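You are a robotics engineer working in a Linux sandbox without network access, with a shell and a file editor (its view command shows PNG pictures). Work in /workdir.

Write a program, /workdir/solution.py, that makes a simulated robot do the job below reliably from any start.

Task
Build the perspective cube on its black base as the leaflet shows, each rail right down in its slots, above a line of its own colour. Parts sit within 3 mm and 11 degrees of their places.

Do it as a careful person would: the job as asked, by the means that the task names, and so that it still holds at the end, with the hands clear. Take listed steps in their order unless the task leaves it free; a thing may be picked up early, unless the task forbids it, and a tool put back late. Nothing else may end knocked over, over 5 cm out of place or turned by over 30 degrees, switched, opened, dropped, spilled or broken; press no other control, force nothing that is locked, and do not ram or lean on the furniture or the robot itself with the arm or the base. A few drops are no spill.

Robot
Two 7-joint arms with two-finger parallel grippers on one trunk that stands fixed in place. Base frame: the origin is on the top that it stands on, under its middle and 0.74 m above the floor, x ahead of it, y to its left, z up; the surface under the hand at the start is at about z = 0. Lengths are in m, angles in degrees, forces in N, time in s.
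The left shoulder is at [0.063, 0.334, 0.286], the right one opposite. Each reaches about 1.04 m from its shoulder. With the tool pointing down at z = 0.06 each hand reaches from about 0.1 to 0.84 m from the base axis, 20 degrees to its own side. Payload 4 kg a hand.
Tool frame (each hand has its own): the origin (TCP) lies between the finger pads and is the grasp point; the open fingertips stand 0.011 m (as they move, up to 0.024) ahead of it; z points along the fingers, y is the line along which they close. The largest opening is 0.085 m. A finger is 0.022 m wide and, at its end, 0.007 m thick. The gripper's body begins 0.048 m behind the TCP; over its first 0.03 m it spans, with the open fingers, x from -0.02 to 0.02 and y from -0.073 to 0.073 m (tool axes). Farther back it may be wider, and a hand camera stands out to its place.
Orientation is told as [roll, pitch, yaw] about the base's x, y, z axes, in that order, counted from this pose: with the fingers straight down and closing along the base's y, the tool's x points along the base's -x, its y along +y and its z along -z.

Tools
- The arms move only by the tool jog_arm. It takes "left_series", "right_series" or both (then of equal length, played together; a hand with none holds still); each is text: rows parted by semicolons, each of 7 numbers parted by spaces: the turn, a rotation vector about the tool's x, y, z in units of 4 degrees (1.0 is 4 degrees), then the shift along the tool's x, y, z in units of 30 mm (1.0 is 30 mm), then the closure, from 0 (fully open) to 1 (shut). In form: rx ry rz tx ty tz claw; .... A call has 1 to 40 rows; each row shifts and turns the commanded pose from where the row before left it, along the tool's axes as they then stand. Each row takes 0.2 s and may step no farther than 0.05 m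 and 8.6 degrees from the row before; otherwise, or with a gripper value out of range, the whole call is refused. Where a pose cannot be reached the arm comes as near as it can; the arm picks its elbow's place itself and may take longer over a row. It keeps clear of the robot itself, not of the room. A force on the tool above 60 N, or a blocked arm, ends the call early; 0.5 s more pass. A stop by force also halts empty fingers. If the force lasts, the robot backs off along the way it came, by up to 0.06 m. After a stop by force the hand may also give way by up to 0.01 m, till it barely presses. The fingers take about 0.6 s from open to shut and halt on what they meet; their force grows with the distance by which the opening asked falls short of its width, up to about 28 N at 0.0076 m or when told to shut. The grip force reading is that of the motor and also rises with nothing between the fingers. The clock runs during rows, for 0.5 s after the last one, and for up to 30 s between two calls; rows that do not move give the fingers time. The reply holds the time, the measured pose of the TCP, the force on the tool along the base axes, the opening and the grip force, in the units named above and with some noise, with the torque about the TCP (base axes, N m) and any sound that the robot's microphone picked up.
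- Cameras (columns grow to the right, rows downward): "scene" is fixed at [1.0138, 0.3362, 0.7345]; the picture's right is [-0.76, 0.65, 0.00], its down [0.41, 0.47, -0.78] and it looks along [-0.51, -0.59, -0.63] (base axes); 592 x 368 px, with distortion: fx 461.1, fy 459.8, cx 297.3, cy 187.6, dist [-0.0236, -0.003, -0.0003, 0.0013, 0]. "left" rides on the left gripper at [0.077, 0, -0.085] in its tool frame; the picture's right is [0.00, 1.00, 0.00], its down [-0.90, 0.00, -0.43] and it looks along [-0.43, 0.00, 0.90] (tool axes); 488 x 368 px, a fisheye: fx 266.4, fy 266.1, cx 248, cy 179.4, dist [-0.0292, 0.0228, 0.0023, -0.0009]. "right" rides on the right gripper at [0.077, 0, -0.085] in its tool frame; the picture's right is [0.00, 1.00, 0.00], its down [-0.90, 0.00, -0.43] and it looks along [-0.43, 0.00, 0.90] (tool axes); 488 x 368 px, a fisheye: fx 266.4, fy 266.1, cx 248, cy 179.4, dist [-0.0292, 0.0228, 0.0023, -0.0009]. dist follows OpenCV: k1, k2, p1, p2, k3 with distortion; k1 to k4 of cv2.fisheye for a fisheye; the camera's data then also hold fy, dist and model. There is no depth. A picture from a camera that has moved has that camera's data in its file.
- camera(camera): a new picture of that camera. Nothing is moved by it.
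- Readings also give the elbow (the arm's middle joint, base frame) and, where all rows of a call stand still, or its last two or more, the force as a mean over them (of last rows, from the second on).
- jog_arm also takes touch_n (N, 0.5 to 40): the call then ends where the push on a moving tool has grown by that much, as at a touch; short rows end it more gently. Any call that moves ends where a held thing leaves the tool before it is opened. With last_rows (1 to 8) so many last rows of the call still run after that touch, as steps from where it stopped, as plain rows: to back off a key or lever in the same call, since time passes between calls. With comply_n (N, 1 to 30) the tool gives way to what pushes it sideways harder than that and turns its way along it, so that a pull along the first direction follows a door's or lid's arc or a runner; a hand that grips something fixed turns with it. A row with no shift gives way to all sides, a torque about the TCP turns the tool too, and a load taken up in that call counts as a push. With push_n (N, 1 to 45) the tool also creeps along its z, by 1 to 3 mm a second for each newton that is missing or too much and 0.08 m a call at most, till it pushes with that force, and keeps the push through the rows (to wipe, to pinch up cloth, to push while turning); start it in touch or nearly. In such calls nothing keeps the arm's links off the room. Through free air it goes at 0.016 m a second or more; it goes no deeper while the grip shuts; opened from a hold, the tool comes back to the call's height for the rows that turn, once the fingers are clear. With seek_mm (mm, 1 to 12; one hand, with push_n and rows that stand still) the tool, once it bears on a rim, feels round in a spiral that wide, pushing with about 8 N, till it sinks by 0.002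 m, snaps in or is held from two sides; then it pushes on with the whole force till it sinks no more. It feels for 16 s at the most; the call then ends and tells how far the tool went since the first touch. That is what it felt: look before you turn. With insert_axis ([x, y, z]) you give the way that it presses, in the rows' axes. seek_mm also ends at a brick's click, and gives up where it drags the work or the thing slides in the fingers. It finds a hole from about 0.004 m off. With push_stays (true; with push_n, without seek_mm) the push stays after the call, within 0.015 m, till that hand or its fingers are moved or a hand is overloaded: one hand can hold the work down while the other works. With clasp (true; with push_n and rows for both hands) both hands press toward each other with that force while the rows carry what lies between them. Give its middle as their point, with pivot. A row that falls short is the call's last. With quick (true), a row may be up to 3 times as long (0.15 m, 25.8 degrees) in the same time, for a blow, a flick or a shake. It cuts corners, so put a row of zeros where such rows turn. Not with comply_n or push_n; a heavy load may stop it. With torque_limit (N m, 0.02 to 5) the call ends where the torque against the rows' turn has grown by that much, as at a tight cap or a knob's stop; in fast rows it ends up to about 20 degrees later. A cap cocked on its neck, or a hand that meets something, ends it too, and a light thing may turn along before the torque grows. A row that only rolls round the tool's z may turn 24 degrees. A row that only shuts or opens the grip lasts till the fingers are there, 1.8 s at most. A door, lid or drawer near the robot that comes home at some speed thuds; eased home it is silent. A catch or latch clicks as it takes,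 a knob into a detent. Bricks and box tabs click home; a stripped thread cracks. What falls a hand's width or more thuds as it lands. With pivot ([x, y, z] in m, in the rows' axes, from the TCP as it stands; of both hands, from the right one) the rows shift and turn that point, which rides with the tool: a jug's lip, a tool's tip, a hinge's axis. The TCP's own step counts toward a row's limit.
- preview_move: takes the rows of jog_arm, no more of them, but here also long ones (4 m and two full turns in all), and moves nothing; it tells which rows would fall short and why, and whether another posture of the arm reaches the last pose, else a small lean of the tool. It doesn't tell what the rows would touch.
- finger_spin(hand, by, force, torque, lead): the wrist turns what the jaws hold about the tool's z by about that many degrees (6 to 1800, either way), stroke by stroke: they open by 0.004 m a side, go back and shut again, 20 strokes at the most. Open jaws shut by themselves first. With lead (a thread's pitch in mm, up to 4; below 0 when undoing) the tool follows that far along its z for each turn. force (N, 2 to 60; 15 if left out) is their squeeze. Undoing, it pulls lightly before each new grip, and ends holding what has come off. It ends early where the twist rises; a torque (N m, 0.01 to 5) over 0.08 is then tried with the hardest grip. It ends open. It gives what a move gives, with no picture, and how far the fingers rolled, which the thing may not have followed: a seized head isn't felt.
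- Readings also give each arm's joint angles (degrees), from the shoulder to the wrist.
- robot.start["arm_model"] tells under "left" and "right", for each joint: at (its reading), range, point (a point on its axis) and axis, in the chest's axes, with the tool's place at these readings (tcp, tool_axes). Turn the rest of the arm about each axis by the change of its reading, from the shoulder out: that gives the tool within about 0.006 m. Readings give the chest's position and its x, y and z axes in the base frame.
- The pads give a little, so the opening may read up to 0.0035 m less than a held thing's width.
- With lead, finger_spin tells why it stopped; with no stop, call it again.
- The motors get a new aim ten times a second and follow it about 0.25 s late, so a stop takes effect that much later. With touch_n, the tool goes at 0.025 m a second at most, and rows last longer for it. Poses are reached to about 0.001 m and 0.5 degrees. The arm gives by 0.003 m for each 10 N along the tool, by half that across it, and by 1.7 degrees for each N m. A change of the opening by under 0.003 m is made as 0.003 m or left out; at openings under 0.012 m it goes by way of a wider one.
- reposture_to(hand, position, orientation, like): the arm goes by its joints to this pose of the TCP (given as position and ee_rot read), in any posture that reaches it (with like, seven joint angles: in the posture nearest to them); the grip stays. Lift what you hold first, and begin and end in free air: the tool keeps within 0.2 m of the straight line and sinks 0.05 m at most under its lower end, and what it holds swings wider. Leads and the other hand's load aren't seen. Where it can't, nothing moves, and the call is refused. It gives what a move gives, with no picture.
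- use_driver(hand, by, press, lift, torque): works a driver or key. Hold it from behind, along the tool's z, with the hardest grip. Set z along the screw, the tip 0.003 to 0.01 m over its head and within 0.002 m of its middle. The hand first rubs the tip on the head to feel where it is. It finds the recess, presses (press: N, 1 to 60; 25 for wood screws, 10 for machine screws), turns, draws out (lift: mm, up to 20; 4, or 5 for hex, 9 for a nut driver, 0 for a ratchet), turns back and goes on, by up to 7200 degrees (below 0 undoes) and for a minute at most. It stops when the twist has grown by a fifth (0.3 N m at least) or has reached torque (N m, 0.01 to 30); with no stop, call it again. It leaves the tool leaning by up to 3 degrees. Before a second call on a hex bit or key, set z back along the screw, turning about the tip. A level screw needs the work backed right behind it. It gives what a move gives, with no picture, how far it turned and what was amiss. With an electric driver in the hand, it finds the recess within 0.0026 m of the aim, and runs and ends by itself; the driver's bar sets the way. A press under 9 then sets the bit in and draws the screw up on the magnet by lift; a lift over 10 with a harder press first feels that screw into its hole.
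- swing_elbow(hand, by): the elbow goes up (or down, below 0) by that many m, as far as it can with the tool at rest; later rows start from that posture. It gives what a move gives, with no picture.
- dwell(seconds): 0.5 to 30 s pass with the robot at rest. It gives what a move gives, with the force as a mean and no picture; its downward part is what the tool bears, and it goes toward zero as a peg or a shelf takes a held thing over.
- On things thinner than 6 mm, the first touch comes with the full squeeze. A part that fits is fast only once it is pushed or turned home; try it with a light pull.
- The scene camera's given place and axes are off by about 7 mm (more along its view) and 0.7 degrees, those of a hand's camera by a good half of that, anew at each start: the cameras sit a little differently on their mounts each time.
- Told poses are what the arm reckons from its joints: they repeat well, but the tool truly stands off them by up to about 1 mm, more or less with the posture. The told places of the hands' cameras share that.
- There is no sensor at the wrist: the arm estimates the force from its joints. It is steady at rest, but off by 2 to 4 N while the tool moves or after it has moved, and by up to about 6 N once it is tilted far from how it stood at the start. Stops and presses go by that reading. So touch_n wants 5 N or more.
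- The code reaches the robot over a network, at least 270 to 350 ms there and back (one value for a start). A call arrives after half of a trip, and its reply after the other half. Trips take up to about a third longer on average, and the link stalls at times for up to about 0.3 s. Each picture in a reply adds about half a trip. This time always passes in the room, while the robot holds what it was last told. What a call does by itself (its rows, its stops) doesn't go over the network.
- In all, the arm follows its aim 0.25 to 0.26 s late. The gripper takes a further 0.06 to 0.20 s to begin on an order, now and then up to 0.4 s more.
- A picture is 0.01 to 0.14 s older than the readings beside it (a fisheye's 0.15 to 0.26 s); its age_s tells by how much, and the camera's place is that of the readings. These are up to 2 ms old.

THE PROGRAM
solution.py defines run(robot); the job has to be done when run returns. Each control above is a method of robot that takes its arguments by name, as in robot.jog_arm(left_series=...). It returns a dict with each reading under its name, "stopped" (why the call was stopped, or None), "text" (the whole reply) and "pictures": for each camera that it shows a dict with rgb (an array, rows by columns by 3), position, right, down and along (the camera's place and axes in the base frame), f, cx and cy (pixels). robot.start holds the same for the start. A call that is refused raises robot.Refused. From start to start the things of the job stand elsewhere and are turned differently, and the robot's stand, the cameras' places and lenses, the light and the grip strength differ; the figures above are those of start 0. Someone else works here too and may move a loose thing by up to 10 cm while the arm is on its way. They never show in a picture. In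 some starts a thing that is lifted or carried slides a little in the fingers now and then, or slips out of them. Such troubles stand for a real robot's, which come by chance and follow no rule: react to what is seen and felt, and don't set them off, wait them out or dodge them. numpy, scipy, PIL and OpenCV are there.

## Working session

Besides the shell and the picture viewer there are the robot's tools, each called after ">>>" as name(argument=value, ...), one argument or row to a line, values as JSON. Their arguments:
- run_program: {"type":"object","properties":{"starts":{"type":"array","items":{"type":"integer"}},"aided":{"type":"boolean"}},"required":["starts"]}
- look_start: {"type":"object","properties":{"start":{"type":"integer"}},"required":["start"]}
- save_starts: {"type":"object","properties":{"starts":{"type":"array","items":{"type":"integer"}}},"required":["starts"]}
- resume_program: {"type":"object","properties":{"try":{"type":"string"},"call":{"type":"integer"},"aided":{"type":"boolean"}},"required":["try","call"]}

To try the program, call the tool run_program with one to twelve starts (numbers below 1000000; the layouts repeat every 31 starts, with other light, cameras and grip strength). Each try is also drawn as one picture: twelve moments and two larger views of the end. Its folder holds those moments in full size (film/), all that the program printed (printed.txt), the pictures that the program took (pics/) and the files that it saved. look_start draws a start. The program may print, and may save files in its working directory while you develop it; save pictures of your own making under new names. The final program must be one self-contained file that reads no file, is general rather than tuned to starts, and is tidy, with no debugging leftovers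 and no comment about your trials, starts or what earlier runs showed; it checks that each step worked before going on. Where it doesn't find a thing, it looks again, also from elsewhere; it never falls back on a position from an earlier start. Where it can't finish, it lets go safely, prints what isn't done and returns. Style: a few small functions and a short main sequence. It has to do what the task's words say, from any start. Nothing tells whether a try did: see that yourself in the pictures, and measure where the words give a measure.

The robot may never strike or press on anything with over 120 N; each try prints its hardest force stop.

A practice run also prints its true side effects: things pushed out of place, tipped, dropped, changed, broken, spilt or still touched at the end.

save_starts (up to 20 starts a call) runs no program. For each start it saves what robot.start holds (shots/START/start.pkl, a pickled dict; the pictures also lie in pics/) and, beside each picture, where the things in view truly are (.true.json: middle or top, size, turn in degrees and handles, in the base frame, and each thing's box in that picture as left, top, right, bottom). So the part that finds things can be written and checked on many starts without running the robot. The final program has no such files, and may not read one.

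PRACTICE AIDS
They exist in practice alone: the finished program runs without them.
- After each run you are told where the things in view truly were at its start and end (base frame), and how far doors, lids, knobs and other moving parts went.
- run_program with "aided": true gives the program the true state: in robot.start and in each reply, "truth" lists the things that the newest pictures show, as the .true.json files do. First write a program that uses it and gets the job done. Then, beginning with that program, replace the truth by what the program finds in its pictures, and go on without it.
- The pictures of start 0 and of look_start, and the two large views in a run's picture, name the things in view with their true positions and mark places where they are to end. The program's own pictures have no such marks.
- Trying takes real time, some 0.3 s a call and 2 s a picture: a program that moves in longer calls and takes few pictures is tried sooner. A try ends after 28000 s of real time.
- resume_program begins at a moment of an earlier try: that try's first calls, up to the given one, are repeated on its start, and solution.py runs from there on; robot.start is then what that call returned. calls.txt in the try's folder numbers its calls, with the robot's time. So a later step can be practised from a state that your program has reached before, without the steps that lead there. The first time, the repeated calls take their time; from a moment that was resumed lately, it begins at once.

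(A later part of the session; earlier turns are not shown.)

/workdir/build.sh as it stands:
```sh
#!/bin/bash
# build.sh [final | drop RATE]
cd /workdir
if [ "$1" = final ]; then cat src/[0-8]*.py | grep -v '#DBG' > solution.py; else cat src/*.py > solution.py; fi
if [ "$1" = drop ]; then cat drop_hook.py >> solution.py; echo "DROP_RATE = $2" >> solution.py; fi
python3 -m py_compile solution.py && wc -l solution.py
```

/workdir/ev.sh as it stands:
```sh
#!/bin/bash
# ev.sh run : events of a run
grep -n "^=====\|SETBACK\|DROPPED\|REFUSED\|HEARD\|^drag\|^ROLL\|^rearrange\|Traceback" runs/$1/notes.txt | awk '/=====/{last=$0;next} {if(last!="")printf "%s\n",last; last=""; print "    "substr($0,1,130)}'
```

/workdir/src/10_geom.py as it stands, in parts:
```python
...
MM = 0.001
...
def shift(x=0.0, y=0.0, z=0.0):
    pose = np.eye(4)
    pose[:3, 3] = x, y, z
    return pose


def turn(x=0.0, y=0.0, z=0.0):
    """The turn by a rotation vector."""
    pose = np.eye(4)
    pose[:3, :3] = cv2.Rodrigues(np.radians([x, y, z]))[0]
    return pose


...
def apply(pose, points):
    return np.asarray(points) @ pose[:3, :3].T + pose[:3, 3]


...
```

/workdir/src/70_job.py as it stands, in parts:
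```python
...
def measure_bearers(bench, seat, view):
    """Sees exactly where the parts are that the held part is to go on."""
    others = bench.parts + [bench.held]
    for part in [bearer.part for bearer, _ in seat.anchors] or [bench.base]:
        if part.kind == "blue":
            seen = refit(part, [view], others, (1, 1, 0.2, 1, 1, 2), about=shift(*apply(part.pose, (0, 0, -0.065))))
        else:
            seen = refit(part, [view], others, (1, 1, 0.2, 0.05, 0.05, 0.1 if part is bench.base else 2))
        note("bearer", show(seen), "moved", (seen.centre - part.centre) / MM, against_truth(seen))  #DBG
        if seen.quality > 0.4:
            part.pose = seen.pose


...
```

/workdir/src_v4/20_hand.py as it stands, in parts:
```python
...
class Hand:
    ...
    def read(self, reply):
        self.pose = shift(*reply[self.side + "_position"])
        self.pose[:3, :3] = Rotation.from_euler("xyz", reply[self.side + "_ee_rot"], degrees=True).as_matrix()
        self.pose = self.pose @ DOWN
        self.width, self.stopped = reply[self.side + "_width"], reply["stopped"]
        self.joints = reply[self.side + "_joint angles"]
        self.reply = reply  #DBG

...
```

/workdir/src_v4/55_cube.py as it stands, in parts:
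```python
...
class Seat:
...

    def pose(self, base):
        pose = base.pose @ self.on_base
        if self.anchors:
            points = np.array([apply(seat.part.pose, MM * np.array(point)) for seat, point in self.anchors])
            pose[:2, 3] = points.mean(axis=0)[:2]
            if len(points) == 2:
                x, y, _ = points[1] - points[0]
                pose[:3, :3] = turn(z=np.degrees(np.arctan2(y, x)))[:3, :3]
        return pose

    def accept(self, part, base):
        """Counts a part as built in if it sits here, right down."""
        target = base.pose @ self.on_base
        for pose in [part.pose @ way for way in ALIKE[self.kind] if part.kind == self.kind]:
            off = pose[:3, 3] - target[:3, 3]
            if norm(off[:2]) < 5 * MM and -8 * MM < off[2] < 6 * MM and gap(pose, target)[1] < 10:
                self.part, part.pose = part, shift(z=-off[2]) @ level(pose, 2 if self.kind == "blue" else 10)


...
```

```bash
cd /workdir && sed -n '57,90p' runs/020_start106/notes.txt | grep -v '^again' | cut -c1-190; echo; sed -n '412,450p' runs/020_start107/notes.txt | grep -v '^again\|^look' | cut -c1-170; echo;  sed -n '710,765p' runs/020_start115/notes.txt | grep -v '^again\|^look' | cut -c1-170
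```

```text
===== bottom block 1
chose block [ 300.  -700.9   28.7] yaw 101.5 tilt 0.0 q0.71 cost 1.9 pitch -0 yaw -90 tips [-0. -0. -1.]
jog 10 {} off [-0.86  0.79  0.8 ] [-0.2   0.   -0.07] w 50.3 F [0.9, -0.3, 0.6] J [-43   5 -45  93   3  83 118] None
jog swing J [ -56    3    2   94    0   83 -111] off 0.3 None
jog 14 {} off [ 0.55 -0.33 -0.05] [0.2  0.2  0.06] w 50.0 F [0.4, -0.6, -0.7] J [ -55   31    3  104   -2   45 -110] None
look 15
pick block [ 300.  -700.8   28.5] yaw 102.0 tilt 0.0 q0.71 was block [ 300.  -700.9   28.7] yaw 101.5 tilt 0.0 q0.71 TRUTH err [ 0.   0.2 -0.5] yaw 0.0 tilt 0
jog 4 {} off [-0.1   0.06  0.67] [ 0.   -0.18 -0.18] w 50.0 F [1.3, -0.9, -0.3] J [ -56   32    2  104   -2   44 -108] None
jog 18 {'touch_n': 8} off [ 0.2   0.22 -0.23] [ 0.   -0.18 -0.18] w 50.3 F [0.5, 1.6, -0.5] J [ -56   38    2  107   -2   35 -109] None
jog 3 {} off [-0.36 -0.69 -0.2 ] [-0.3  0.3 -0.1] w 39.9 F [0.1, 0.9, 2.3] J [ -56   38    2  106   -2   36 -109] None
jog 6 {} off [-0.39  0.84  0.2 ] [ 0. -0.  0.] w 39.9 F [0.5, 0.4, -0.7] J [ -56   34    2  105   -2   41 -109] None
jog 46 {} off [-0.23  0.09  1.56] [ 0.09 -0.2   0.32] w 39.9 F [1.2, 0.3, 0.3] J [-52  20 -38 135  24  32  85] None
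look 16
hold q0.74 (0.42) slid [0.24 0.16 5.22] [ 0.17 -0.26 -0.03] TRUTH err [-0.3 -0.2 -0.3] yaw -0.4 tilt 0
bearer base [ 389.6 -317.    27.1] yaw 0.0 tilt 0.0 q0.91 moved [-0.27  0.19  0.02] 
jog 6 {} off [-0.03  0.3   0.4 ] [-0.03 -0.06 -0.1 ] w 39.9 F [0.9, 1.4, 0.4] J [-46  21 -36 137  27  27  78] None
jog 5 {'touch_n': 12} off [ 0.01 -1.88 -9.4 ] [ 0.07 -0.06  0.  ] w 0.0 F [-3.5, 1.0, 9.6] J [-45  21 -35 138  27  27  78] stopped in row 4 (right hand): the force on the tool changed by as 
SETBACK the block part has slipped out of the fingers
jog 3 {} off [-0.01  0.45 -0.1 ] [0.2 0.1 0.1] w 85.2 F [0.5, -1.3, -0.4] J [-18   7  -2  82   0  91 121] None
HEARD stopped in row 2 (right hand): the held thing left the tool; the commanded pose is now the measured one
jog 15 {} off [ 20.09 -73.72 214.6 ] [-0.4  0.3  0. ] w 0.0 F [1.4, 1.1, -0.6] J [-57  13 -46 133  14  39  91] stopped in row 2 (right hand): the held thing left the tool; the commanded pose
SETBACK the arm did not get there (stopped in row 2 (right hand): the held thing left the tool; the commanded pose is now the measured one)
jog 3 {} off [-0.01  0.45 -0.1 ] [0.2 0.1 0.1] w 85.2 F [0.3, -1.4, -0.3] J [-18   7  -2  82   0  91 121] None
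jog 14 {} off [ 0.39  0.29 -0.1 ] [-0.1 -0.1 -0. ] w 0.0 F [0.1, 0.4, -0.2] J [-62   6 -50  93   4  83 102] None
jog swing J [-82   4 -10  93   1  83   0] off 0.4 None
jog 6 {} off [-0.09 -0.28  0.1 ] [-0.1  0.  -0.1] w 0.0 F [0.4, 0.9, -0.7] J [-81   6 -10  90   1  84  -1] None
jog 3 {} off [-0.12 -0.19 -0.9 ] [-0.1  0.1  0.3] w 85.2 F [0.1, 0.5, -0.3] J [-81   6 -10  90   1  84  -1] None
look 17
jog 8 {} off [-1.23 -0.5  -0.1 ] [ 0.2  0.1 -0.4] w 85.2 F [0.8, -0.3, -0.8] J [-61   6 -23  90   2  84  -2] None
look 18
jog 8 {} off [-0.32  0.54 -0.2 ] [0.1 0.2 0.2] w 85.2 F [0.8, 0.3, -0.4] J [-44   8 -40  90   5  84  -4] None
look 19
jog 8 {} off [-0.57 -0.3   0.7 ] [-0.1 -0.2 -0.1] w 85.2 F [1.0, -0.1, -0.1] J [-23  10 -55  90   8  84  -8] None
look 20

jog 14 {} off [ 0.56  0.83 -0.3 ] [ 0.1  -0.1  -0.04] w 27.5 F [0.8, 2.5, 0.3] J [  0   2  -3  95   0  83 -93] None
jog swing J [-39   3  -3  94   0  84  35] off 0.5 None
jog 11 {} off [-0.67 -0.09  0.19] [-0.1  0.1 -0. ] w 27.5 F [1.7, 4.0, 0.2] J [-39   5  -2 121   0  54  36] None
pick blue [ 294.9 -507.3   92.4] yaw 89.5 tilt 0.1 q0.81 was blue [ 294.9 -506.9   92.5] yaw 88.6 tilt 0.0 q0.72 
jog 4 {} off [0.66 0.21 0.16] [-0.15  0.12 -0.07] w 27.5 F [1.3, 0.9, 1.6] J [-44   6  -8 121   1  52  36] None
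jog 18 {'touch_n': 8} off [0.18 0.07 0.16] [ 0.15 -0.38 -0.07] w 27.5 F [2.2, 1.0, -0.9] J [-43  13  -7 127   3  40  34] None
jog 3 {} off [ 0.1  0.2 -0.2] [-0.1  0.  -0. ] w 18.0 F [2.2, 0.8, -0.7] J [-43  13  -7 127   3  40  34] None
jog 6 {} off [ 0.3 -0.2 -0.5] [ 0.1  0.1 -0. ] w 18.0 F [0.6, 3.1, -2.4] J [-44   9  -7 123   2  48  35] None
jog 11 {} off [-0.22 -0.31  0.82] [0.11 0.12 0.02] w 18.0 F [2.0, 1.6, -0.6] J [-34  -4 -15 127  -2  57  21] None
hold q0.60 (0.60) slid [ 0.5   0.16 -0.18] [ 0.01  1.22 -0.01] 
bearer block [ 305.  -402.3   47. ] yaw 0.1 tilt 0.0 q0.74 moved [-0.17 -0.49  0.05] TRUTH err [0.  0.7 0. ] yaw 0.1 tilt 0
jog 6 {} off [ 0.51  0.37 -0.36] [-0.18  0.24  0.01] w 18.0 F [-0.6, 1.0, -0.6] J [-32   2 -17 126   1  53  15] None
jog 5 {'touch_n': 12} off [ 0.21  0.17 -0.26] [0.02 0.24 0.1 ] w 18.0 F [2.5, 1.9, -0.5] J [-32   4 -17 127   2  51  14] None
jog 6 {'touch_n': 12} off [ 0.22 -0.32 -9.26] [0.02 0.14 0.  ] w 18.0 F [0.9, 3.5, 0.1] J [-32   4 -17 127   2  50  14] stopped in row 5 (right hand): the force on the to
short 3.3
jog 6 {} off [-0.89  0.2   0.56] [-0.1 -0.4 -0.1] w 18.0 F [1.4, 2.1, -2.3] J [-32   2 -16 125   1  55  15] None
jog 7 {} off [ 0.31 -0.33 -0.26] [-0.08 -0.26  0.  ] w 18.0 F [-0.2, 3.3, -1.6] J [-33  -3 -15 126   0  58  19] None
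hold q0.64 (0.64) slid [ 0.12 -0.01  0.65] [-0.02  0.65 -0.01] 
bearer block [ 304.7 -402.2   47.1] yaw -0.1 tilt 0.0 q0.71 moved [-0.32  0.06  0.04] TRUTH err [-0.3 -0.2  0.1] yaw -0.1 tilt 0
jog 6 {} off [0.14 0.   0.08] [-0.11  0.39 -0.1 ] w 18.0 F [0.9, 3.3, -0.1] J [-32   2 -16 125   1  54  15] None
jog 5 {'touch_n': 12} off [ 0.43  0.4  -9.23] [ 0.19 -0.01 -0.1 ] w 18.0 F [-0.1, 3.9, 1.7] J [-32   3 -16 125   2  54  15] stopped in row 4 (right hand): the force on th
short 16.2
jog 5 {} off [-0.19 -0.2   0.39] [-0.  0.  0.] w 18.0 F [-1.1, 1.9, -1.0] J [-32   2 -16 124   1  56  15] None
jog 7 {} off [-0.48 -0.2  -0.3 ] [ 0.19 -0.01 -0.1 ] w 18.0 F [0.0, 1.9, -2.1] J [-33  -3 -14 126   0  59  19] None
hold q0.64 (0.64) slid [-0.24 -0.01  0.35] [ 0.04  0.05 -0.01] 
bearer block [ 304.7 -402.3   47.1] yaw 0.2 tilt 0.0 q0.74 moved [ 0.02 -0.05  0.05] TRUTH err [-0.3 -0.3  0.1] yaw 0.2 tilt 0
jog 6 {} off [ 0.22 -0.03 -0.08] [-0.17 -0.26 -0.01] w 18.0 F [0.0, 1.7, -0.4] J [-31   3 -16 124   2  54  14] None
jog 5 {'touch_n': 12} off [0.13 0.37 0.43] [-0.27  0.24 -0.01] w 18.0 F [0.0, 2.1, 0.7] J [-30   4 -16 126   2  51  13] None
jog 5 {'touch_n': 12} off [ 0.93  0.58 -8.4 ] [-0.07  0.24  0.09] w 18.0 F [-0.4, 1.7, 0.3] J [-30   5 -16 127   2  50  14] stopped in row 4 (right hand): the force on th
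short 2.4
jog 3 {} off [ 0.1 -0.   0.1] [ 0.2 -0.4 -0. ] w 37.6 F [-0.1, 2.1, -1.0] J [-31   5 -15 126   2  51  14] None
jog 6 {} off [-0.81 -0.1  -0.37] [ 0. -0.  0.] w 37.6 F [0.6, 3.6, -2.0] J [-31  -1 -14 118   0  65  16] None
placed blue [ 305.1 -402.3  133.5] yaw 90.0 tilt 0.2 q0.78 moved [-0.99  0.66 -1.1 ] 
===== post 2

===== top red rail 2
chose red [ 384.  -501.1   15.7] yaw 92.2 tilt 0.0 q0.74 cost 3.2 pitch -0 yaw 90 tips [-0.  0. -6.]
jog 9 {} off [-0.08  0.74 -0.5 ] [ 0.   -0.1   0.08] w 28.1 F [1.9, -0.3, 2.7] J [ -7   3 -18  94   1  83  79] None
jog swing J [-28   3   0  94   0  84 120] off 0.7 None
jog 14 {} off [ 0.23  0.33 -0.18] [-0.2  -0.1  -0.41] w 28.1 F [2.6, 1.3, 2.2] J [-28  26   0 119   0  35 120] None
pick red [ 385.2 -502.    16. ] yaw 92.3 tilt 0.1 q0.72 was red [ 384.  -501.1   15.7] yaw 92.2 tilt 0.0 q0.74 TRUTH err [ 0.2 -1.  -2. ] yaw 0.3 tilt 0
jog 3 {} off [-0.42  0.6  -0.32] [ 0.33 -0.25  0.16] w 28.1 F [2.7, 1.6, 1.0] J [-28  27   0 119   1  34 119] None
jog 18 {'touch_n': 8} off [0.32 0.59 0.08] [-0.17  0.05  0.16] w 28.1 F [0.8, 1.4, 2.1] J [-28  35  -1 121   1  24 119] None
jog 3 {} off [-0.1  0.1 -0.2] [0. 0. 0.] w 17.9 F [1.0, 1.5, 2.1] J [-28  35  -1 121   1  24 119] None
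jog 6 {} off [-0.28 -0.51 -0.2 ] [0. 0. 0.] w 17.9 F [2.8, 0.7, 2.3] J [-29  30  -1 120   1  30 119] None
jog 35 {} off [ 0.67  0.7  -0.66] [-0.1  -0.1  -0.21] w 17.9 F [1.8, 3.0, 0.7] J [-13 -14 -24 120  -6  72 -99] None
hold q0.66 (0.66) slid [ 0.83  0.84 -1.33] [ 0.04 -0.46  0.34] TRUTH err [-1.2 -0.3 -1.3] yaw -0.4 tilt 1
bearer block [ 255.7 -182.9  217.1] yaw -90.3 tilt 0.0 q0.27 moved [-0.   -0.28 -0.02] TRUTH err [ 0.7 -1.9  0.1] yaw 0.7 tilt 0
bearer block [ 254.8 -352.2  217.1] yaw -0.7 tilt 0.0 q0.70 moved [ 0.14  0.51 -0.02] TRUTH err [-1.2 -0.2  0.1] yaw 0.3 tilt 0
jog 6 {} off [0.69 0.55 0.2 ] [ 0.01 -0.16 -0.04] w 17.9 F [1.4, 0.5, 0.4] J [-14 -13 -18 124 -10  69 -91] None
jog 5 {'touch_n': 12} off [-0.36 -0.36 -0.42] [ 0.01 -0.16 -0.04] w 17.9 F [2.5, -0.4, 1.9] J [-14 -12 -19 125 -10  67 -91] None
jog 3 {'touch_n': 12} off [-0.34  0.12 -0.22] [ 0.31  0.24 -0.04] w 17.9 F [1.6, 1.2, 2.7] J [-14 -13 -18 125  -9  67 -91] None
jog 9 {'touch_n': 12} off [ 0.5  -0.46 -0.89] [-0.26 -0.56  0.16] w 17.9 F [2.2, 0.1, 2.8] J [-13 -11 -24 125  -5  66 -98] None
jog 3 {'touch_n': 12} off [-0.41 -0.26  0.5 ] [ 0.04  0.04 -0.14] w 17.9 F [1.3, 0.7, 4.0] J [ -13  -11  -25  126   -5   65 -100] None
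jog 9 {'touch_n': 12} off [  0.04  -0.34 -18.69] [ 0.24  0.14 -0.04] w 17.9 F [1.9, 1.3, 2.9] J [ -13  -11  -25  127   -4   63 -100] stopped in row 5 (right hand): the fo
short 12.7
jog 6 {} off [-0.1  0.4  0.4] [-0.4  0.3  0. ] w 17.9 F [3.0, 1.3, 2.1] J [-13 -12 -24 122  -5  69 -99] None
jog 7 {} off [-0.01  0.63  0.31] [0.34 0.14 0.06] w 17.9 F [2.5, -0.2, 1.4] J [ -12  -13  -25  120   -5   72 -101] None
hold q0.68 (0.38) slid [ 0.94 -0.03 -1.41] [  0.   -12.02  -0.03] TRUTH err [-0.9 -0.4 -0.7] yaw -0.2 tilt 12
bearer block [ 255.6 -182.4  217.1] yaw -90.1 tilt 0.0 q0.19 moved [-0.08  0.22  0.01] TRUTH err [ 0.6 -1.4  0.1] yaw -0.1 tilt 0
bearer block [ 255.2 -352.3  217. ] yaw -0.1 tilt 0.0 q0.70 moved [ 0.41 -0.03 -0.04] TRUTH err [-0.8 -0.3  0. ] yaw -0.1 tilt 0
jog 6 {} off [ 0.34 -0.26 -0.55] [-0.21 -0.17  0.15] w 17.9 F [1.6, 1.1, 1.2] J [ -12  -10  -33  121    1   70 -111] None
jog 5 {'touch_n': 12} off [-0.17 -0.26  0.29] [-0.04  0.23 -0.35] w 17.9 F [2.6, 0.3, 1.7] J [ -12   -9  -34  122    2   68 -112] None
jog 3 {'touch_n': 12} off [-0.77  0.63  0.21] [-0.01  0.23  0.15] w 17.9 F [1.8, 0.3, 1.3] J [ -12  -10  -33  123    2   68 -112] None
jog 9 {'touch_n': 12} off [ 0.07 -0.07 -1.21] [ 0.07 -0.47 -0.14] w 17.9 F [2.6, -0.5, 4.0] J [ -11   -7  -39  122    7   68 -120] None
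jog 3 {'touch_n': 12} off [ 0.33 -0.46  0.89] [0.06 0.03 0.34] w 17.9 F [1.8, -0.2, 3.1] J [ -10   -6  -40  123    8   68 -123] None
jog 9 {'touch_n': 12} off [  4.32  -0.45 -18.09] [0.08 0.23 0.25] w 17.9 F [2.8, 1.3, 1.7] J [ -10   -5  -40  124    9   66 -124] stopped in row 5 (right hand): the force
short 12.6
jog 6 {} off [0.47 0.3  0.21] [-0.02  0.    0.1 ] w 17.9 F [3.5, 0.2, 1.7] J [ -10   -8  -38  120    7   72 -120] None
jog 7 {} off [ 0.29 -0.19 -0.34] [-0.01 -0.17 -0.24] w 17.9 F [1.0, -0.1, 1.7] J [ -10   -8  -39  117    6   75 -120] None
hold q0.72 (0.50) slid [ 0.63  0.15 -0.08] [-0.03 -9.24  0.09] TRUTH err [-0.5  0.7 -2.4] yaw -0.1 tilt 12
bearer block [ 255.7 -181.7  217.1] yaw -89.7 tilt 0.0 q0.35 moved [-0.01  0.96  0.04] TRUTH err [ 0.7 -1.7  0.1] yaw 0.3 tilt 0
bearer block [ 255.  -352.4  217. ] yaw -0.7 tilt 0.0 q0.71 moved [-0.18 -0.16 -0.  ] TRUTH err [ 0.  -0.4  0. ] yaw 0.3 tilt 0
jog 6 {} off [-0.31  0.26 -0.11] [-0.28 -0.01 -0.07] w 17.9 F [2.6, 1.1, 0.3] J [  -8   -4  -44  119   11   74 -129] None
jog 5 {'touch_n': 12} off [-0.12 -0.04 -0.37] [ 0.36 -0.01  0.12] w 17.9 F [1.5, 1.5, 0.4] J [  -8   -4  -44  120   12   72 -130] None
jog 4 {'touch_n': 12} off [-0.12  0.24 -0.05] [-0.11  0.19  0.03] w 17.9 F [1.8, 1.8, 2.4] J [  -9   -4  -43  121   12   72 -129] None
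jog 9 {'touch_n': 12} off [-0.04 -0.45  0.43] [-0.23 -0.21 -0.34] w 17.9 F [0.8, 1.3, 2.1] J [  -5    2  -48  120   18   74 -140] None
jog 3 {'touch_n': 12} off [-0.38 -0.05 -0.35] [ 0.25 -0.01  0.22] w 17.9 F [1.8, 1.5, 0.1] J [  -4    2  -48  121   18   74 -142] None
jog 9 {'touch_n': 12} off [ 1.27  0.16 -3.14] [0.22 0.39 0.04] w 17.9 F [0.9, 0.4, 3.4] J [  -2    6  -48  124   21   70 -147] stopped in row 9 (right hand): the force on
short -2.6
jog 3 {} off [-0. -0.  0.] [-0.04  0.    0.09] w 38.0 F [1.0, 0.5, 1.9] J [  -2    6  -48  124   21   70 -147] None
jog 6 {} off [ 0.59 -0.59  1.21] [-0.26 -0.4  -0.09] w 38.0 F [2.6, 1.3, 1.6] J [  -5   -2  -46  115   15   81 -134] None
placed red [ 256.1 -267.5  216.4] yaw -90.1 tilt 0.3 q0.75 moved [0.73 0.13 1.89] TRUTH err [ 0.1 -0.5 -0.6] yaw -0.1 tilt 0
jog 3 {} off [0.06 0.33 0.3 ] [ 0.   0.2 -0.1] w 85.1 F [-0.3, 0.0, -0.3] J [-16   7   0  82   0  91 121] None
jog 11 {} off [-0.61  0.9  -0.7 ] [ 0.2   0.2  -0.09] w 38.0 F [1.5, 2.5, 2.4] J [ -12    3  -34   94    2   83 -112] None
jog swing J [-24   3  -3  94   0  83 -54] off 0.5 None
```

```bash
cd /workdir && cat > t45.py <<'E'
import glob,re,numpy as np
np.set_printoptions(precision=2,suppress=True)
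vec=lambda s:np.array(list(map(float,s.split())))
rows=[]
for f in sorted(glob.glob('runs/020*/notes.txt')+glob.glob('runs/01[0168]*/notes.txt')):
    L=open(f).read().split('\n'); seat=None
    for n,l in enumerate(L):
        if l.startswith('====='): seat=l[6:]
        if l.startswith('hold') and 'rail' in seat and L[n+2].startswith('bearer block') and 'TRUTH' in l:
            k=1 if 'green' in seat else 0
            h=vec(re.search(r'err \[(.*?)\]',l)[1]); B=[]
            for m in L[n+1:n+3]:
                p,mv,e=map(vec,re.findall(r'\[(.*?)\]',m)); q=float(re.search(r' q([\d.]+)',m)[1])
                B.append((q,p-e,p if q>.4 else p-mv,p-mv))
            B.sort(key=lambda b:-b[0]); (q1,t1,u1,o1),(q2,t2,u2,o2)=B
            short=[float(x.split()[1]) for x in L[n:n+14] if x.startswith('short')][:1]
            rows.append(('top' in seat,q2,(u1-t1)[k]-h[k],(u2-t2)[k]-h[k],(u1-t2)[k]-h[k],(o2+u1-o1-t2)[k]-h[k],(t1-t2)[k],short[0] if short else 0))
R=np.array(rows); print(len(R),'far seen',(R[:,1]>.4).mean())
for top in (0,1):
  for seen in (0,1):
    S=R[(R[:,0]==top)&((R[:,1]>.4)==seen)]
    print('top',top,'seen',seen,len(S),'rms near,far now,far parallel,far shifted,true',np.sqrt((S[:,2:7]**2).mean(0)))
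print(R[R[:,7]>3])
E
python3 t45.py
```

```text
211 far seen 0.33649289099526064
top 0 seen 0 78 rms near,far now,far parallel,far shifted,true [0.45 0.74 0.57 0.66 0.47]
top 0 seen 1 46 rms near,far now,far parallel,far shifted,true [0.49 0.81 0.52 0.75 0.39]
top 1 seen 0 62 rms near,far now,far parallel,far shifted,true [0.43 0.64 0.8  0.65 0.75]
top 1 seen 1 25 rms near,far now,far parallel,far shifted,true [0.43 0.57 0.87 0.53 0.96]
[[ 0.    0.28 -0.1   0.5  -0.1   0.27  0.   13.  ]
 [ 0.    0.35 -0.9  -0.4  -0.9  -0.31  0.   12.2 ]
 [ 0.    0.29 -0.6  -0.14 -0.6  -0.09  0.   13.6 ]
 [ 0.    0.41 -0.7  -0.5  -0.7   0.09  0.   12.3 ]
 [ 0.    0.38 -0.    0.3  -0.    0.24  0.   15.6 ]
 [ 0.    0.    1.    1.8   1.    1.33  0.   14.  ]
 [ 0.    0.39  0.3  -0.1   0.3  -0.21  0.   13.1 ]
 [ 0.    0.42  0.5  -1.1  -0.5  -0.78 -1.   13.  ]
 [ 0.    0.39  0.3  -1.41 -0.7  -1.26 -1.   13.1 ]
 [ 0.    0.35  0.4   0.89  0.4  -0.18  0.   13.3 ]
 [ 1.    0.45 -0.    1.1  -0.    1.15  0.   13.  ]
 [ 0.    0.28 -0.   -2.45 -0.   -1.16  0.    9.4 ]
 [ 1.    0.27  0.    1.9   1.    2.04  1.   12.7 ]
 [ 1.    0.19  0.1   1.58  1.1   1.99  1.   12.6 ]]
```

```bash
cd /workdir && cat >> t45.py <<'E'
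for top in (0,1):
    S=R[R[:,0]==top]
    print(top,[(w,round(float(np.sqrt(((w*S[:,3]+(1-w)*S[:,4])**2).mean())),2),round(float(np.abs(w*S[:,3]+(1-w)*S[:,4]).max()),2)) for w in (0,.25,.4,.5,.75,1)])
E
python3 t45.py | tail -2
```

```text
0 [(0, 0.55, 1.6), (0.25, 0.52, 1.53), (0.4, 0.53, 1.54), (0.5, 0.56, 1.55), (0.75, 0.64, 2.0), (1, 0.76, 2.7)]
1 [(0, 0.82, 2.4), (0.25, 0.68, 1.92), (0.4, 0.62, 1.64), (0.5, 0.59, 1.45), (0.75, 0.57, 1.67), (1, 0.62, 1.9)]
```

```bash
cd /workdir && python3 - <<'E'
p='src/55_cube.py'; s=open(p).read()
old=s[s.index('    def pose(self, base):'):s.index('    def accept(')]
new='''    def pose(self, base):
        """Where the part is to go. A rail starts from the better seen block, and takes half its direction from the base."""
        pose = base.pose @ self.on_base
        points = [apply(seat.part.pose, MM * np.array(point))[:2] for seat, point in self.anchors]
        if len(points) == 1:
            pose[:2, 3] = points[0]
        elif points:
            span = (points[1] - points[0] + 0.14 * pose[:2, 0]) / 2
            better = np.argmax([seat.part.quality for seat, _ in self.anchors])
            pose = shift(*points[better] + (0.5 - better) * span, pose[2, 3]) @ turn(z=np.degrees(np.arctan2(*span[::-1])))
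        return pose

'''
s=s.replace(old,new); open(p,'w').write(s)
p='src/70_job.py'; s=open(p).read()
s=s.replace('''        if seen.quality > 0.4:
            part.pose = seen.pose
''','''        part.pose, part.quality = seen.pose if seen.quality > 0.4 else part.pose, seen.quality
''')
open(p,'w').write(s)
E
OMP_NUM_THREADS=1 python3 sim.py 0 7 15 && ./build.sh drop 0.25
```

```text
0 x0.39 2.2/-0 0.9/-0 0.9/-0 1.2/-0 1.9/-0 1.4/-0 1.6/-0 2.6/-0 0.3/-0 0.8/-0 0.6/-0 0.6/-0 1.1/-0 1.0/-0 1.0/-0 1.0/-0 1.1/-0 0.9/-0 1.2/-0 1.2/-0 22s
7 x0.29 5.6/-20 1.0/-0 0.9/-0 4.8/-20 3.8/-0 2.4/-0 1.8/-0 13.2/-35 2.0/-0 1.0/-0 0.8/-0 2.4/-0 1.1/-0 1.1/-0 1.1/-0 1.5/-0 1.5/-0 1.2/-0 1.0/-0 9.9/-0 19s
15 x0.29 5.0/-20 0.9/-0 0.9/-0 4.7/-20 3.5/-0 2.3/-0 1.8/-0 12.2/-35 1.8/-0 1.0/-0 0.8/-0 2.1/-0 1.1/-0 1.0/-0 1.1/-0 1.4/-0 1.5/-0 1.2/-0 0.9/-0 1.8/-0 18s
1316 solution.py
```

>>> run_program(
  starts=[1,19,116,117,118,119],
  aided=true,
)

```text
start 1: the program ran to its end; ended at 1598 s after 665 calls; force stops 0; side effects: none; picture: runs/021_start1/film.png
truly, at the start (base frame, m): corner block middle [0.5, -0.623, 0.029], turned -43.0 degrees; corner block middle [0.405, -0.632, 0.029], turned 5.0 degrees; corner block middle [0.256, -0.653, 0.029], turned -176.0 degrees; corner block middle [0.161, -0.63, 0.02], turned -62.0 degrees; corner block middle [0.53, 0.122, 0.029], turned -109.0 degrees; corner block middle [0.387, 0.094, 0.029], turned 176.0 degrees; corner block middle [0.318, 0.094, 0.029], turned -118.0 degrees; corner block middle [0.181, 0.036, 0.027], turned 171.0 degrees; red rail middle [0.495, -0.502, 0.018], turned -89.0 degrees; red rail middle [0.44, -0.502, 0.018], turned -92.0 degrees; red rail middle [0.385, -0.502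, 0.018], turned -88.0 degrees; red rail middle [0.33, -0.502, 0.018], turned -91.0 degrees; green rail middle [0.495, -0.032, 0.018], turned -89.0 degrees; green rail middle [0.44, -0.032, 0.018], turned -92.0 degrees; green rail middle [0.385, -0.032, 0.018], turned -88.0 degrees; green rail middle [0.33, -0.032, 0.018], turned -91.0 degrees
truly, at the end (base frame, m): corner block middle [0.425, -0.352, 0.047], turned 90.0 degrees; corner block middle [0.255, -0.352, 0.047], turned 0.0 degrees; corner block middle [0.255, -0.181, 0.047], turned -91.0 degrees; corner block middle [0.255, -0.352, 0.217], turned 0.0 degrees; corner block middle [0.426, -0.352, 0.217], turned 90.0 degrees; corner block middle [0.255, -0.181, 0.217], turned -90.0 degrees; corner block middle [0.426, -0.182, 0.047], turned -180.0 degrees; corner block middle [0.426, -0.181, 0.217], turned -180.0 degrees; red rail middle [0.426, -0.266, 0.217], turned -90.0 degrees; red rail middle [0.425, -0.267, 0.047], turned -90.0 degrees; red rail middle [0.255, -0.267, 0.047], turned 90.0 degrees; red rail middle [0.255, -0.267, 0.217], turned 90.0 degrees; green rail middle [0.34, -0.182, 0.047], turned 180.0 degrees; green rail middle [0.34, -0.352, 0.047], turned -180.0 degrees; green rail middle [0.341, -0.181, 0.217], turned 0.0 degrees; green rail middle [0.34, -0.352, 0.217], turned -180.0 degrees
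Setback: practice drop
Setback: practice drop
Setback: the arm did not get there (stopped in row 5 (right hand): the held thing left the tool; the commanded pose is now the measured one)
Setback: practice drop
Not done: nothing

start 19: the program ran to its end; ended at 1298 s after 559 calls; force stops 0; side effects: none; picture: runs/021_start19/film.png
truly, at the start (base frame, m): corner block middle [0.596, -0.672, 0.026], turned -21.0 degrees; corner block middle [0.512, -0.666, 0.029], turned -119.0 degrees; corner block middle [0.229, -0.708, 0.026], turned -86.0 degrees; corner block middle [0.295, -0.682, 0.029], turned 174.0 degrees; corner block middle [0.479, 0.067, 0.029], turned 98.0 degrees; corner block middle [0.408, 0.049, 0.029], turned 110.0 degrees; corner block middle [0.342, 0.048, 0.029], turned -20.0 degrees; corner block middle [0.264, 0.079, 0.029], turned 92.0 degrees; red rail middle [0.545, -0.552, 0.018], turned -89.0 degrees; red rail middle [0.49, -0.552, 0.018], turned -92.0 degrees; red rail middle [0.435, -0.552, 0.018], turned -88.0 degrees; red rail middle [0.38, -0.552, 0.018], turned -91.0 degrees; green rail middle [0.545, -0.082, 0.018], turned -89.0 degrees; green rail middle [0.49, -0.082, 0.018], turned -92.0 degrees; green rail middle [0.435, -0.082, 0.018], turned -88.0 degrees; green rail middle [0.38, -0.082, 0.018], turned -91.0 degrees
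truly, at the end (base frame, m): corner block middle [0.306, -0.232, 0.217], turned -90.0 degrees; corner block middle [0.305, -0.403, 0.047], turned 0.0 degrees; corner block middle [0.475, -0.232, 0.217], turned 180.0 degrees; corner block middle [0.305, -0.403, 0.217], turned 0.0 degrees; corner block middle [0.475, -0.232, 0.047], turned -180.0 degrees; corner block middle [0.475, -0.402, 0.047], turned 90.0 degrees; corner block middle [0.305, -0.232, 0.047], turned -90.0 degrees; corner block middle [0.476, -0.403, 0.217], turned 90.0 degrees; red rail middle [0.306, -0.317, 0.047], turned 90.0 degrees; red rail middle [0.475, -0.317, 0.047], turned -90.0 degrees; red rail middle [0.476, -0.317, 0.217], turned 90.0 degrees; red rail middle [0.306, -0.317, 0.217], turned 90.0 degrees; green rail middle [0.391, -0.232, 0.217], turned 0.0 degrees; green rail middle [0.391, -0.232, 0.047], turned 0.0 degrees; green rail middle [0.39, -0.403, 0.047], turned 0.0 degrees; green rail middle [0.391, -0.403, 0.217], turned 0.0 degrees
Setback: practice drop
Setback: practice drop
Setback: practice drop
Setback: practice drop
Not done: nothing

start 116: the program ran to its end; ended at 1891 s after 793 calls; force stops 0; side effects: none; picture: runs/021_start116/film.png
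truly, at the start (base frame, m): corner block middle [0.535, -0.682, 0.029], turned -90.0 degrees; corner block middle [0.479, -0.714, 0.029], turned 87.0 degrees; corner block middle [0.325, -0.703, 0.029], turned 158.0 degrees; corner block middle [0.225, -0.693, 0.025], turned -179.0 degrees; corner block middle [0.578, 0.035, 0.029], turned -135.0 degrees; corner block middle [0.455, 0.048, 0.029], turned -86.0 degrees; corner block middle [0.34, 0.052, 0.029], turned -136.0 degrees; corner block middle [0.244, 0.024, 0.029], turned 134.0 degrees; red rail middle [0.545, -0.552, 0.018], turned -89.0 degrees; red rail middle [0.49, -0.552, 0.018], turned -92.0 degrees; red rail middle [0.435, -0.552, 0.018], turned -88.0 degrees; red rail middle [0.38, -0.552, 0.018], turned -91.0 degrees; green rail middle [0.545, -0.082, 0.018], turned -89.0 degrees; green rail middle [0.49, -0.082, 0.018], turned -92.0 degrees; green rail middle [0.435, -0.082, 0.018], turned -88.0 degrees; green rail middle [0.38, -0.082, 0.018], turned -91.0 degrees
truly, at the end (base frame, m): corner block middle [0.306, -0.403, 0.217], turned 0.0 degrees; corner block middle [0.475, -0.402, 0.047], turned 90.0 degrees; corner block middle [0.305, -0.402, 0.047], turned 1.0 degrees; corner block middle [0.305, -0.232, 0.217], turned -90.0 degrees; corner block middle [0.475, -0.402, 0.217], turned 90.0 degrees; corner block middle [0.474, -0.232, 0.047], turned -180.0 degrees; corner block middle [0.304, -0.232, 0.047], turned -90.0 degrees; corner block middle [0.475, -0.231, 0.217], turned -180.0 degrees; red rail middle [0.475, -0.316, 0.047], turned -90.0 degrees; red rail middle [0.305, -0.316, 0.047], turned 90.0 degrees; red rail middle [0.305, -0.317, 0.217], turned 90.0 degrees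; red rail middle [0.475, -0.318, 0.217], turned -90.0 degrees; green rail middle [0.389, -0.231, 0.217], turned -180.0 degrees; green rail middle [0.389, -0.402, 0.047], turned 180.0 degrees; green rail middle [0.39, -0.403, 0.217], turned 0.0 degrees; green rail middle [0.389, -0.232, 0.047], turned 0.0 degrees
Setback: the arm did not get there (stopped in row 5 (right hand): the held thing left the tool; the commanded pose is now the measured one)
Setback: practice drop
Setback: practice drop
Setback: practice drop
Setback: the arm did not get there (stopped in row 5 (right hand): the held thing left the tool; the commanded pose is now the measured one)
Setback: practice drop
Setback: practice drop
Setback: practice drop
Not done: nothing

start 117: the program ran to its end; ended at 2012 s after 839 calls; force stops 0; side effects: none; picture: runs/021_start117/film.png
truly, at the start (base frame, m): corner block middle [0.468, -0.686, 0.029], turned 50.0 degrees; corner block middle [0.355, -0.682, 0.029], turned 5.0 degrees; corner block middle [0.287, -0.664, 0.029], turned 3.0 degrees; corner block middle [0.195, -0.682, 0.029], turned 174.0 degrees; corner block middle [0.444, 0.073, 0.029], turned -88.0 degrees; corner block middle [0.376, 0.038, 0.029], turned 137.0 degrees; corner block middle [0.307, 0.039, 0.029], turned 37.0 degrees; corner block middle [0.213, 0.16, 0.02], turned 91.0 degrees; red rail middle [0.445, -0.552, 0.018], turned -89.0 degrees; red rail middle [0.39, -0.552, 0.018], turned -92.0 degrees; red rail middle [0.335, -0.552, 0.018], turned -88.0 degrees; red rail middle [0.28, -0.552, 0.018], turned -91.0 degrees; green rail middle [0.445, -0.082, 0.018], turned -89.0 degrees; green rail middle [0.39, -0.082, 0.018], turned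 -92.0 degrees; green rail middle [0.335, -0.082, 0.018], turned -88.0 degrees; green rail middle [0.28, -0.082, 0.018], turned -91.0 degrees
truly, at the end (base frame, m): corner block middle [0.375, -0.401, 0.217], turned 89.0 degrees; corner block middle [0.205, -0.402, 0.047], turned 0.0 degrees; corner block middle [0.375, -0.402, 0.047], turned 90.0 degrees; corner block middle [0.204, -0.402, 0.217], turned 0.0 degrees; corner block middle [0.376, -0.232, 0.047], turned 180.0 degrees; corner block middle [0.376, -0.231, 0.217], turned 180.0 degrees; corner block middle [0.206, -0.232, 0.047], turned -90.0 degrees; corner block middle [0.206, -0.231, 0.217], turned -90.0 degrees; red rail middle [0.376, -0.317, 0.047], turned -90.0 degrees; red rail middle [0.376, -0.316, 0.217], turned -90.0 degrees; red rail middle [0.205, -0.316, 0.047], turned 90.0 degrees; red rail middle [0.205, -0.316, 0.217], turned 90.0 degrees; green rail middle [0.292, -0.231, 0.217], turned -180.0 degrees; green rail middle [0.291, -0.402, 0.047], turned -180.0 degrees; green rail middle [0.291, -0.232, 0.047], turned 0.0 degrees; green rail middle [0.291, -0.401, 0.217], turned 0.0 degrees
Setback: practice drop
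Setback: practice drop
Setback: practice drop
Setback: the arm did not get there (stopped in row 8 (right hand): the held thing left the tool; the commanded pose is now the measured one)
Setback: the blue part is no longer there
Setback: post 4 does not go in
Setback: practice drop
Setback: practice drop
Setback: the arm did not get there (stopped in row 6 (right hand): the held thing left the tool; the commanded pose is now the measured one)
Not done: nothing

start 118: the program ran to its end; ended at 2265 s after 949 calls; force stops 0; side effects: none; picture: runs/021_start118/film.png
truly, at the start (base frame, m): corner block middle [0.435, -0.682, 0.029], turned -90.0 degrees; corner block middle [0.347, -0.707, 0.029], turned 53.0 degrees; corner block middle [0.275, -0.682, 0.029], turned 93.0 degrees; corner block middle [0.195, -0.682, 0.029], turned 174.0 degrees; corner block middle [0.468, 0.036, 0.029], turned -2.0 degrees; corner block middle [0.406, 0.076, 0.029], turned 177.0 degrees; corner block middle [0.233, 0.021, 0.029], turned 101.0 degrees; corner block middle [0.274, 0.164, 0.02], turned -64.0 degrees; red rail middle [0.445, -0.552, 0.018], turned -89.0 degrees; red rail middle [0.39, -0.552, 0.018], turned -92.0 degrees; red rail middle [0.335, -0.552, 0.018], turned -88.0 degrees; red rail middle [0.28, -0.552, 0.018], turned -91.0 degrees; green rail middle [0.445, -0.082, 0.018], turned -89.0 degrees; green rail middle [0.39, -0.082, 0.018], turned -92.0 degrees; green rail middle [0.335, -0.082, 0.018], turned -88.0 degrees; green rail middle [0.28, -0.082, 0.018], turned -91.0 degrees
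truly, at the end (base frame, m): corner block middle [0.376, -0.402, 0.047], turned 90.0 degrees; corner block middle [0.206, -0.402, 0.047], turned 0.0 degrees; corner block middle [0.208, -0.231, 0.217], turned -90.0 degrees; corner block middle [0.206, -0.402, 0.217], turned 0.0 degrees; corner block middle [0.206, -0.231, 0.047], turned -90.0 degrees; corner block middle [0.376, -0.232, 0.047], turned 180.0 degrees; corner block middle [0.377, -0.232, 0.217], turned 180.0 degrees; corner block middle [0.376, -0.402, 0.217], turned 89.0 degrees; red rail middle [0.206, -0.316, 0.047], turned 90.0 degrees; red rail middle [0.376, -0.317, 0.047], turned 90.0 degrees; red rail middle [0.207, -0.316, 0.217], turned 89.0 degrees; red rail middle [0.377, -0.316, 0.217], turned -90.0 degrees; green rail middle [0.292, -0.231, 0.217], turned 180.0 degrees; green rail middle [0.292, -0.401, 0.217], turned -180.0 degrees; green rail middle [0.292, -0.232, 0.047], turned 0.0 degrees; green rail middle [0.29, -0.401, 0.047], turned 0.0 degrees
Setback: the block part is no longer there
Setback: practice drop
Setback: practice drop
Setback: practice drop
Setback: practice drop
Setback: the red part cannot be reached
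Setback: practice drop
Setback: practice drop
Setback: practice drop
Not done: nothing

start 119: the program ran to its end; ended at 1180 s after 487 calls; force stops 0; side effects: none; picture: runs/021_start119/film.png
truly, at the start (base frame, m): corner block middle [0.591, -0.7, 0.027], turned 125.0 degrees; corner block middle [0.455, -0.682, 0.029], turned 5.0 degrees; corner block middle [0.358, -0.704, 0.029], turned 135.0 degrees; corner block middle [0.225, -0.689, 0.025], turned 87.0 degrees; corner block middle [0.58, 0.045, 0.029], turned 6.0 degrees; corner block middle [0.455, 0.048, 0.029], turned -86.0 degrees; corner block middle [0.375, 0.048, 0.029], turned -175.0 degrees; corner block middle [0.215, 0.008, 0.025], turned 158.0 degrees; red rail middle [0.545, -0.552, 0.018], turned -89.0 degrees; red rail middle [0.49, -0.552, 0.018], turned -92.0 degrees; red rail middle [0.435, -0.552, 0.018], turned -88.0 degrees; red rail middle [0.38, -0.552, 0.018], turned -91.0 degrees; green rail middle [0.545, -0.082, 0.018], turned -89.0 degrees; green rail middle [0.49, -0.082, 0.018], turned -92.0 degrees; green rail middle [0.435, -0.082, 0.018], turned -88.0 degrees; green rail middle [0.38, -0.082, 0.018], turned -91.0 degrees
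truly, at the end (base frame, m): corner block middle [0.305, -0.232, 0.217], turned -90.0 degrees; corner block middle [0.475, -0.402, 0.047], turned 90.0 degrees; corner block middle [0.305, -0.402, 0.047], turned 0.0 degrees; corner block middle [0.475, -0.232, 0.217], turned -180.0 degrees; corner block middle [0.306, -0.402, 0.217], turned 0.0 degrees; corner block middle [0.475, -0.232, 0.047], turned -180.0 degrees; corner block middle [0.305, -0.232, 0.047], turned -90.0 degrees; corner block middle [0.475, -0.401, 0.217], turned 90.0 degrees; red rail middle [0.476, -0.317, 0.047], turned 90.0 degrees; red rail middle [0.305, -0.317, 0.047], turned -90.0 degrees; red rail middle [0.475, -0.317, 0.217], turned -90.0 degrees; red rail middle [0.305, -0.317, 0.217], turned -90.0 degrees; green rail middle [0.39, -0.231, 0.217], turned -180.0 degrees; green rail middle [0.391, -0.232, 0.047], turned 0.0 degrees; green rail middle [0.39, -0.401, 0.047], turned 0.0 degrees; green rail middle [0.39, -0.402, 0.217], turned 0.0 degrees
Setback: practice drop
Setback: practice drop
Not done: nothing
```

```bash
cd /workdir; cp -r src src_v5; ./ev.sh 021_start117 | cut -c1-150 | sed -n '7,24p'; ./ev.sh 021_start118 | cut -c1-150
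```

```text
    241:SETBACK practice drop
357:===== bottom red rail 1
    370:DROPPED bottom red rail 1 row 0 at [ 0.44 -0.55  0.11]
    371:SETBACK practice drop
532:===== post 3
    544:HEARD stopped in row 8 (right hand): the held thing left the tool; the commanded pose is now the measured one
    546:SETBACK the arm did not get there (stopped in row 8 (right hand): the held thing left the tool; the commanded pose is now the 
626:===== post 4
    628:rearrange blue [185.6 -76.6  35.3] yaw -99.0 tilt 90.0 q0.78 to blue [ 195.  -586.7   92. ] yaw 0.0 tilt 0.0 q0.00
    635:SETBACK the blue part is no longer there
692:===== post 4
    694:rearrange blue [185.5 -76.5  35.2] yaw -83.2 tilt 90.0 q0.78 to blue [445.1 -81.5  18. ] yaw 3.4 tilt 90.0 q0.00
772:===== post 4
    815:SETBACK post 4 does not go in
906:===== top block 1
    919:HEARD heard: thud
    922:DROPPED top block 1 row 1 at [ 0.2  -0.68  0.21]
    923:SETBACK practice drop
56:===== bottom block 1
    63:SETBACK the block part is no longer there
178:===== bottom block 3
    193:DROPPED bottom block 3 row 4 at [ 0.36 -0.06  0.11]
    194:SETBACK practice drop
333:===== bottom green rail 2
    347:DROPPED bottom green rail 2 row 6 at [ 0.33 -0.16  0.12]
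    348:SETBACK practice drop
437:===== bottom red rail 1
    450:DROPPED bottom red rail 1 row 4 at [ 0.43 -0.44  0.12]
    451:SETBACK practice drop
537:===== bottom red rail 2
    550:DROPPED bottom red rail 2 row 4 at [ 0.34 -0.52  0.12]
    551:SETBACK practice drop
609:===== bottom red rail 2
    610:SETBACK the red part cannot be reached
670:===== bottom red rail 2
    671:drag red [ 427.9 -415.1   17.3] yaw 91.4 tilt 0.0 q0.69 [35.  0.  0.] 180.0
788:===== post 2
    802:DROPPED post 2 row 4 at [ 0.26 -0.16  0.22]
    803:SETBACK practice drop
909:===== post 4
    911:rearrange blue [ 308.2 -167.6   17.1] yaw -79.1 tilt 90.0 q0.73 to blue [ 434.3 -682.2   18. ] yaw 30.0 tilt 90.0 q0.00
1013:===== top block 1
    1025:HEARD heard: thud
    1028:DROPPED top block 1 row 14 at [ 0.28 -0.58  0.28]
    1029:SETBACK practice drop
1131:===== top block 3
    1133:rearrange block [380.  -55.4  28.5] yaw -9.4 tilt 90.0 q0.66 to block [ 434.3 -682.2   29. ] yaw -90.0 tilt 0.0 q0.00
1232:===== top block 4
    1234:rearrange block [ 301.4 -636.8   28.9] yaw 142.9 tilt 0.0 q0.73 to block [ 434.3 -682.2   29. ] yaw 93.4 tilt 90.0 q0.00
1360:===== top green rail 2
    1371:HEARD heard: thud
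    1374:DROPPED top green rail 2 row 6 at [ 0.44 -0.09  0.29]
    1375:SETBACK practice drop
1482:===== top red rail 2
    1484:rearrange red [ 310.9 -534.4   17.6] yaw 105.0 tilt 90.0 q0.75 to red [469.3  35.   18. ] yaw -90.0 tilt 90.0 q0.00
    1496:ROLL
```

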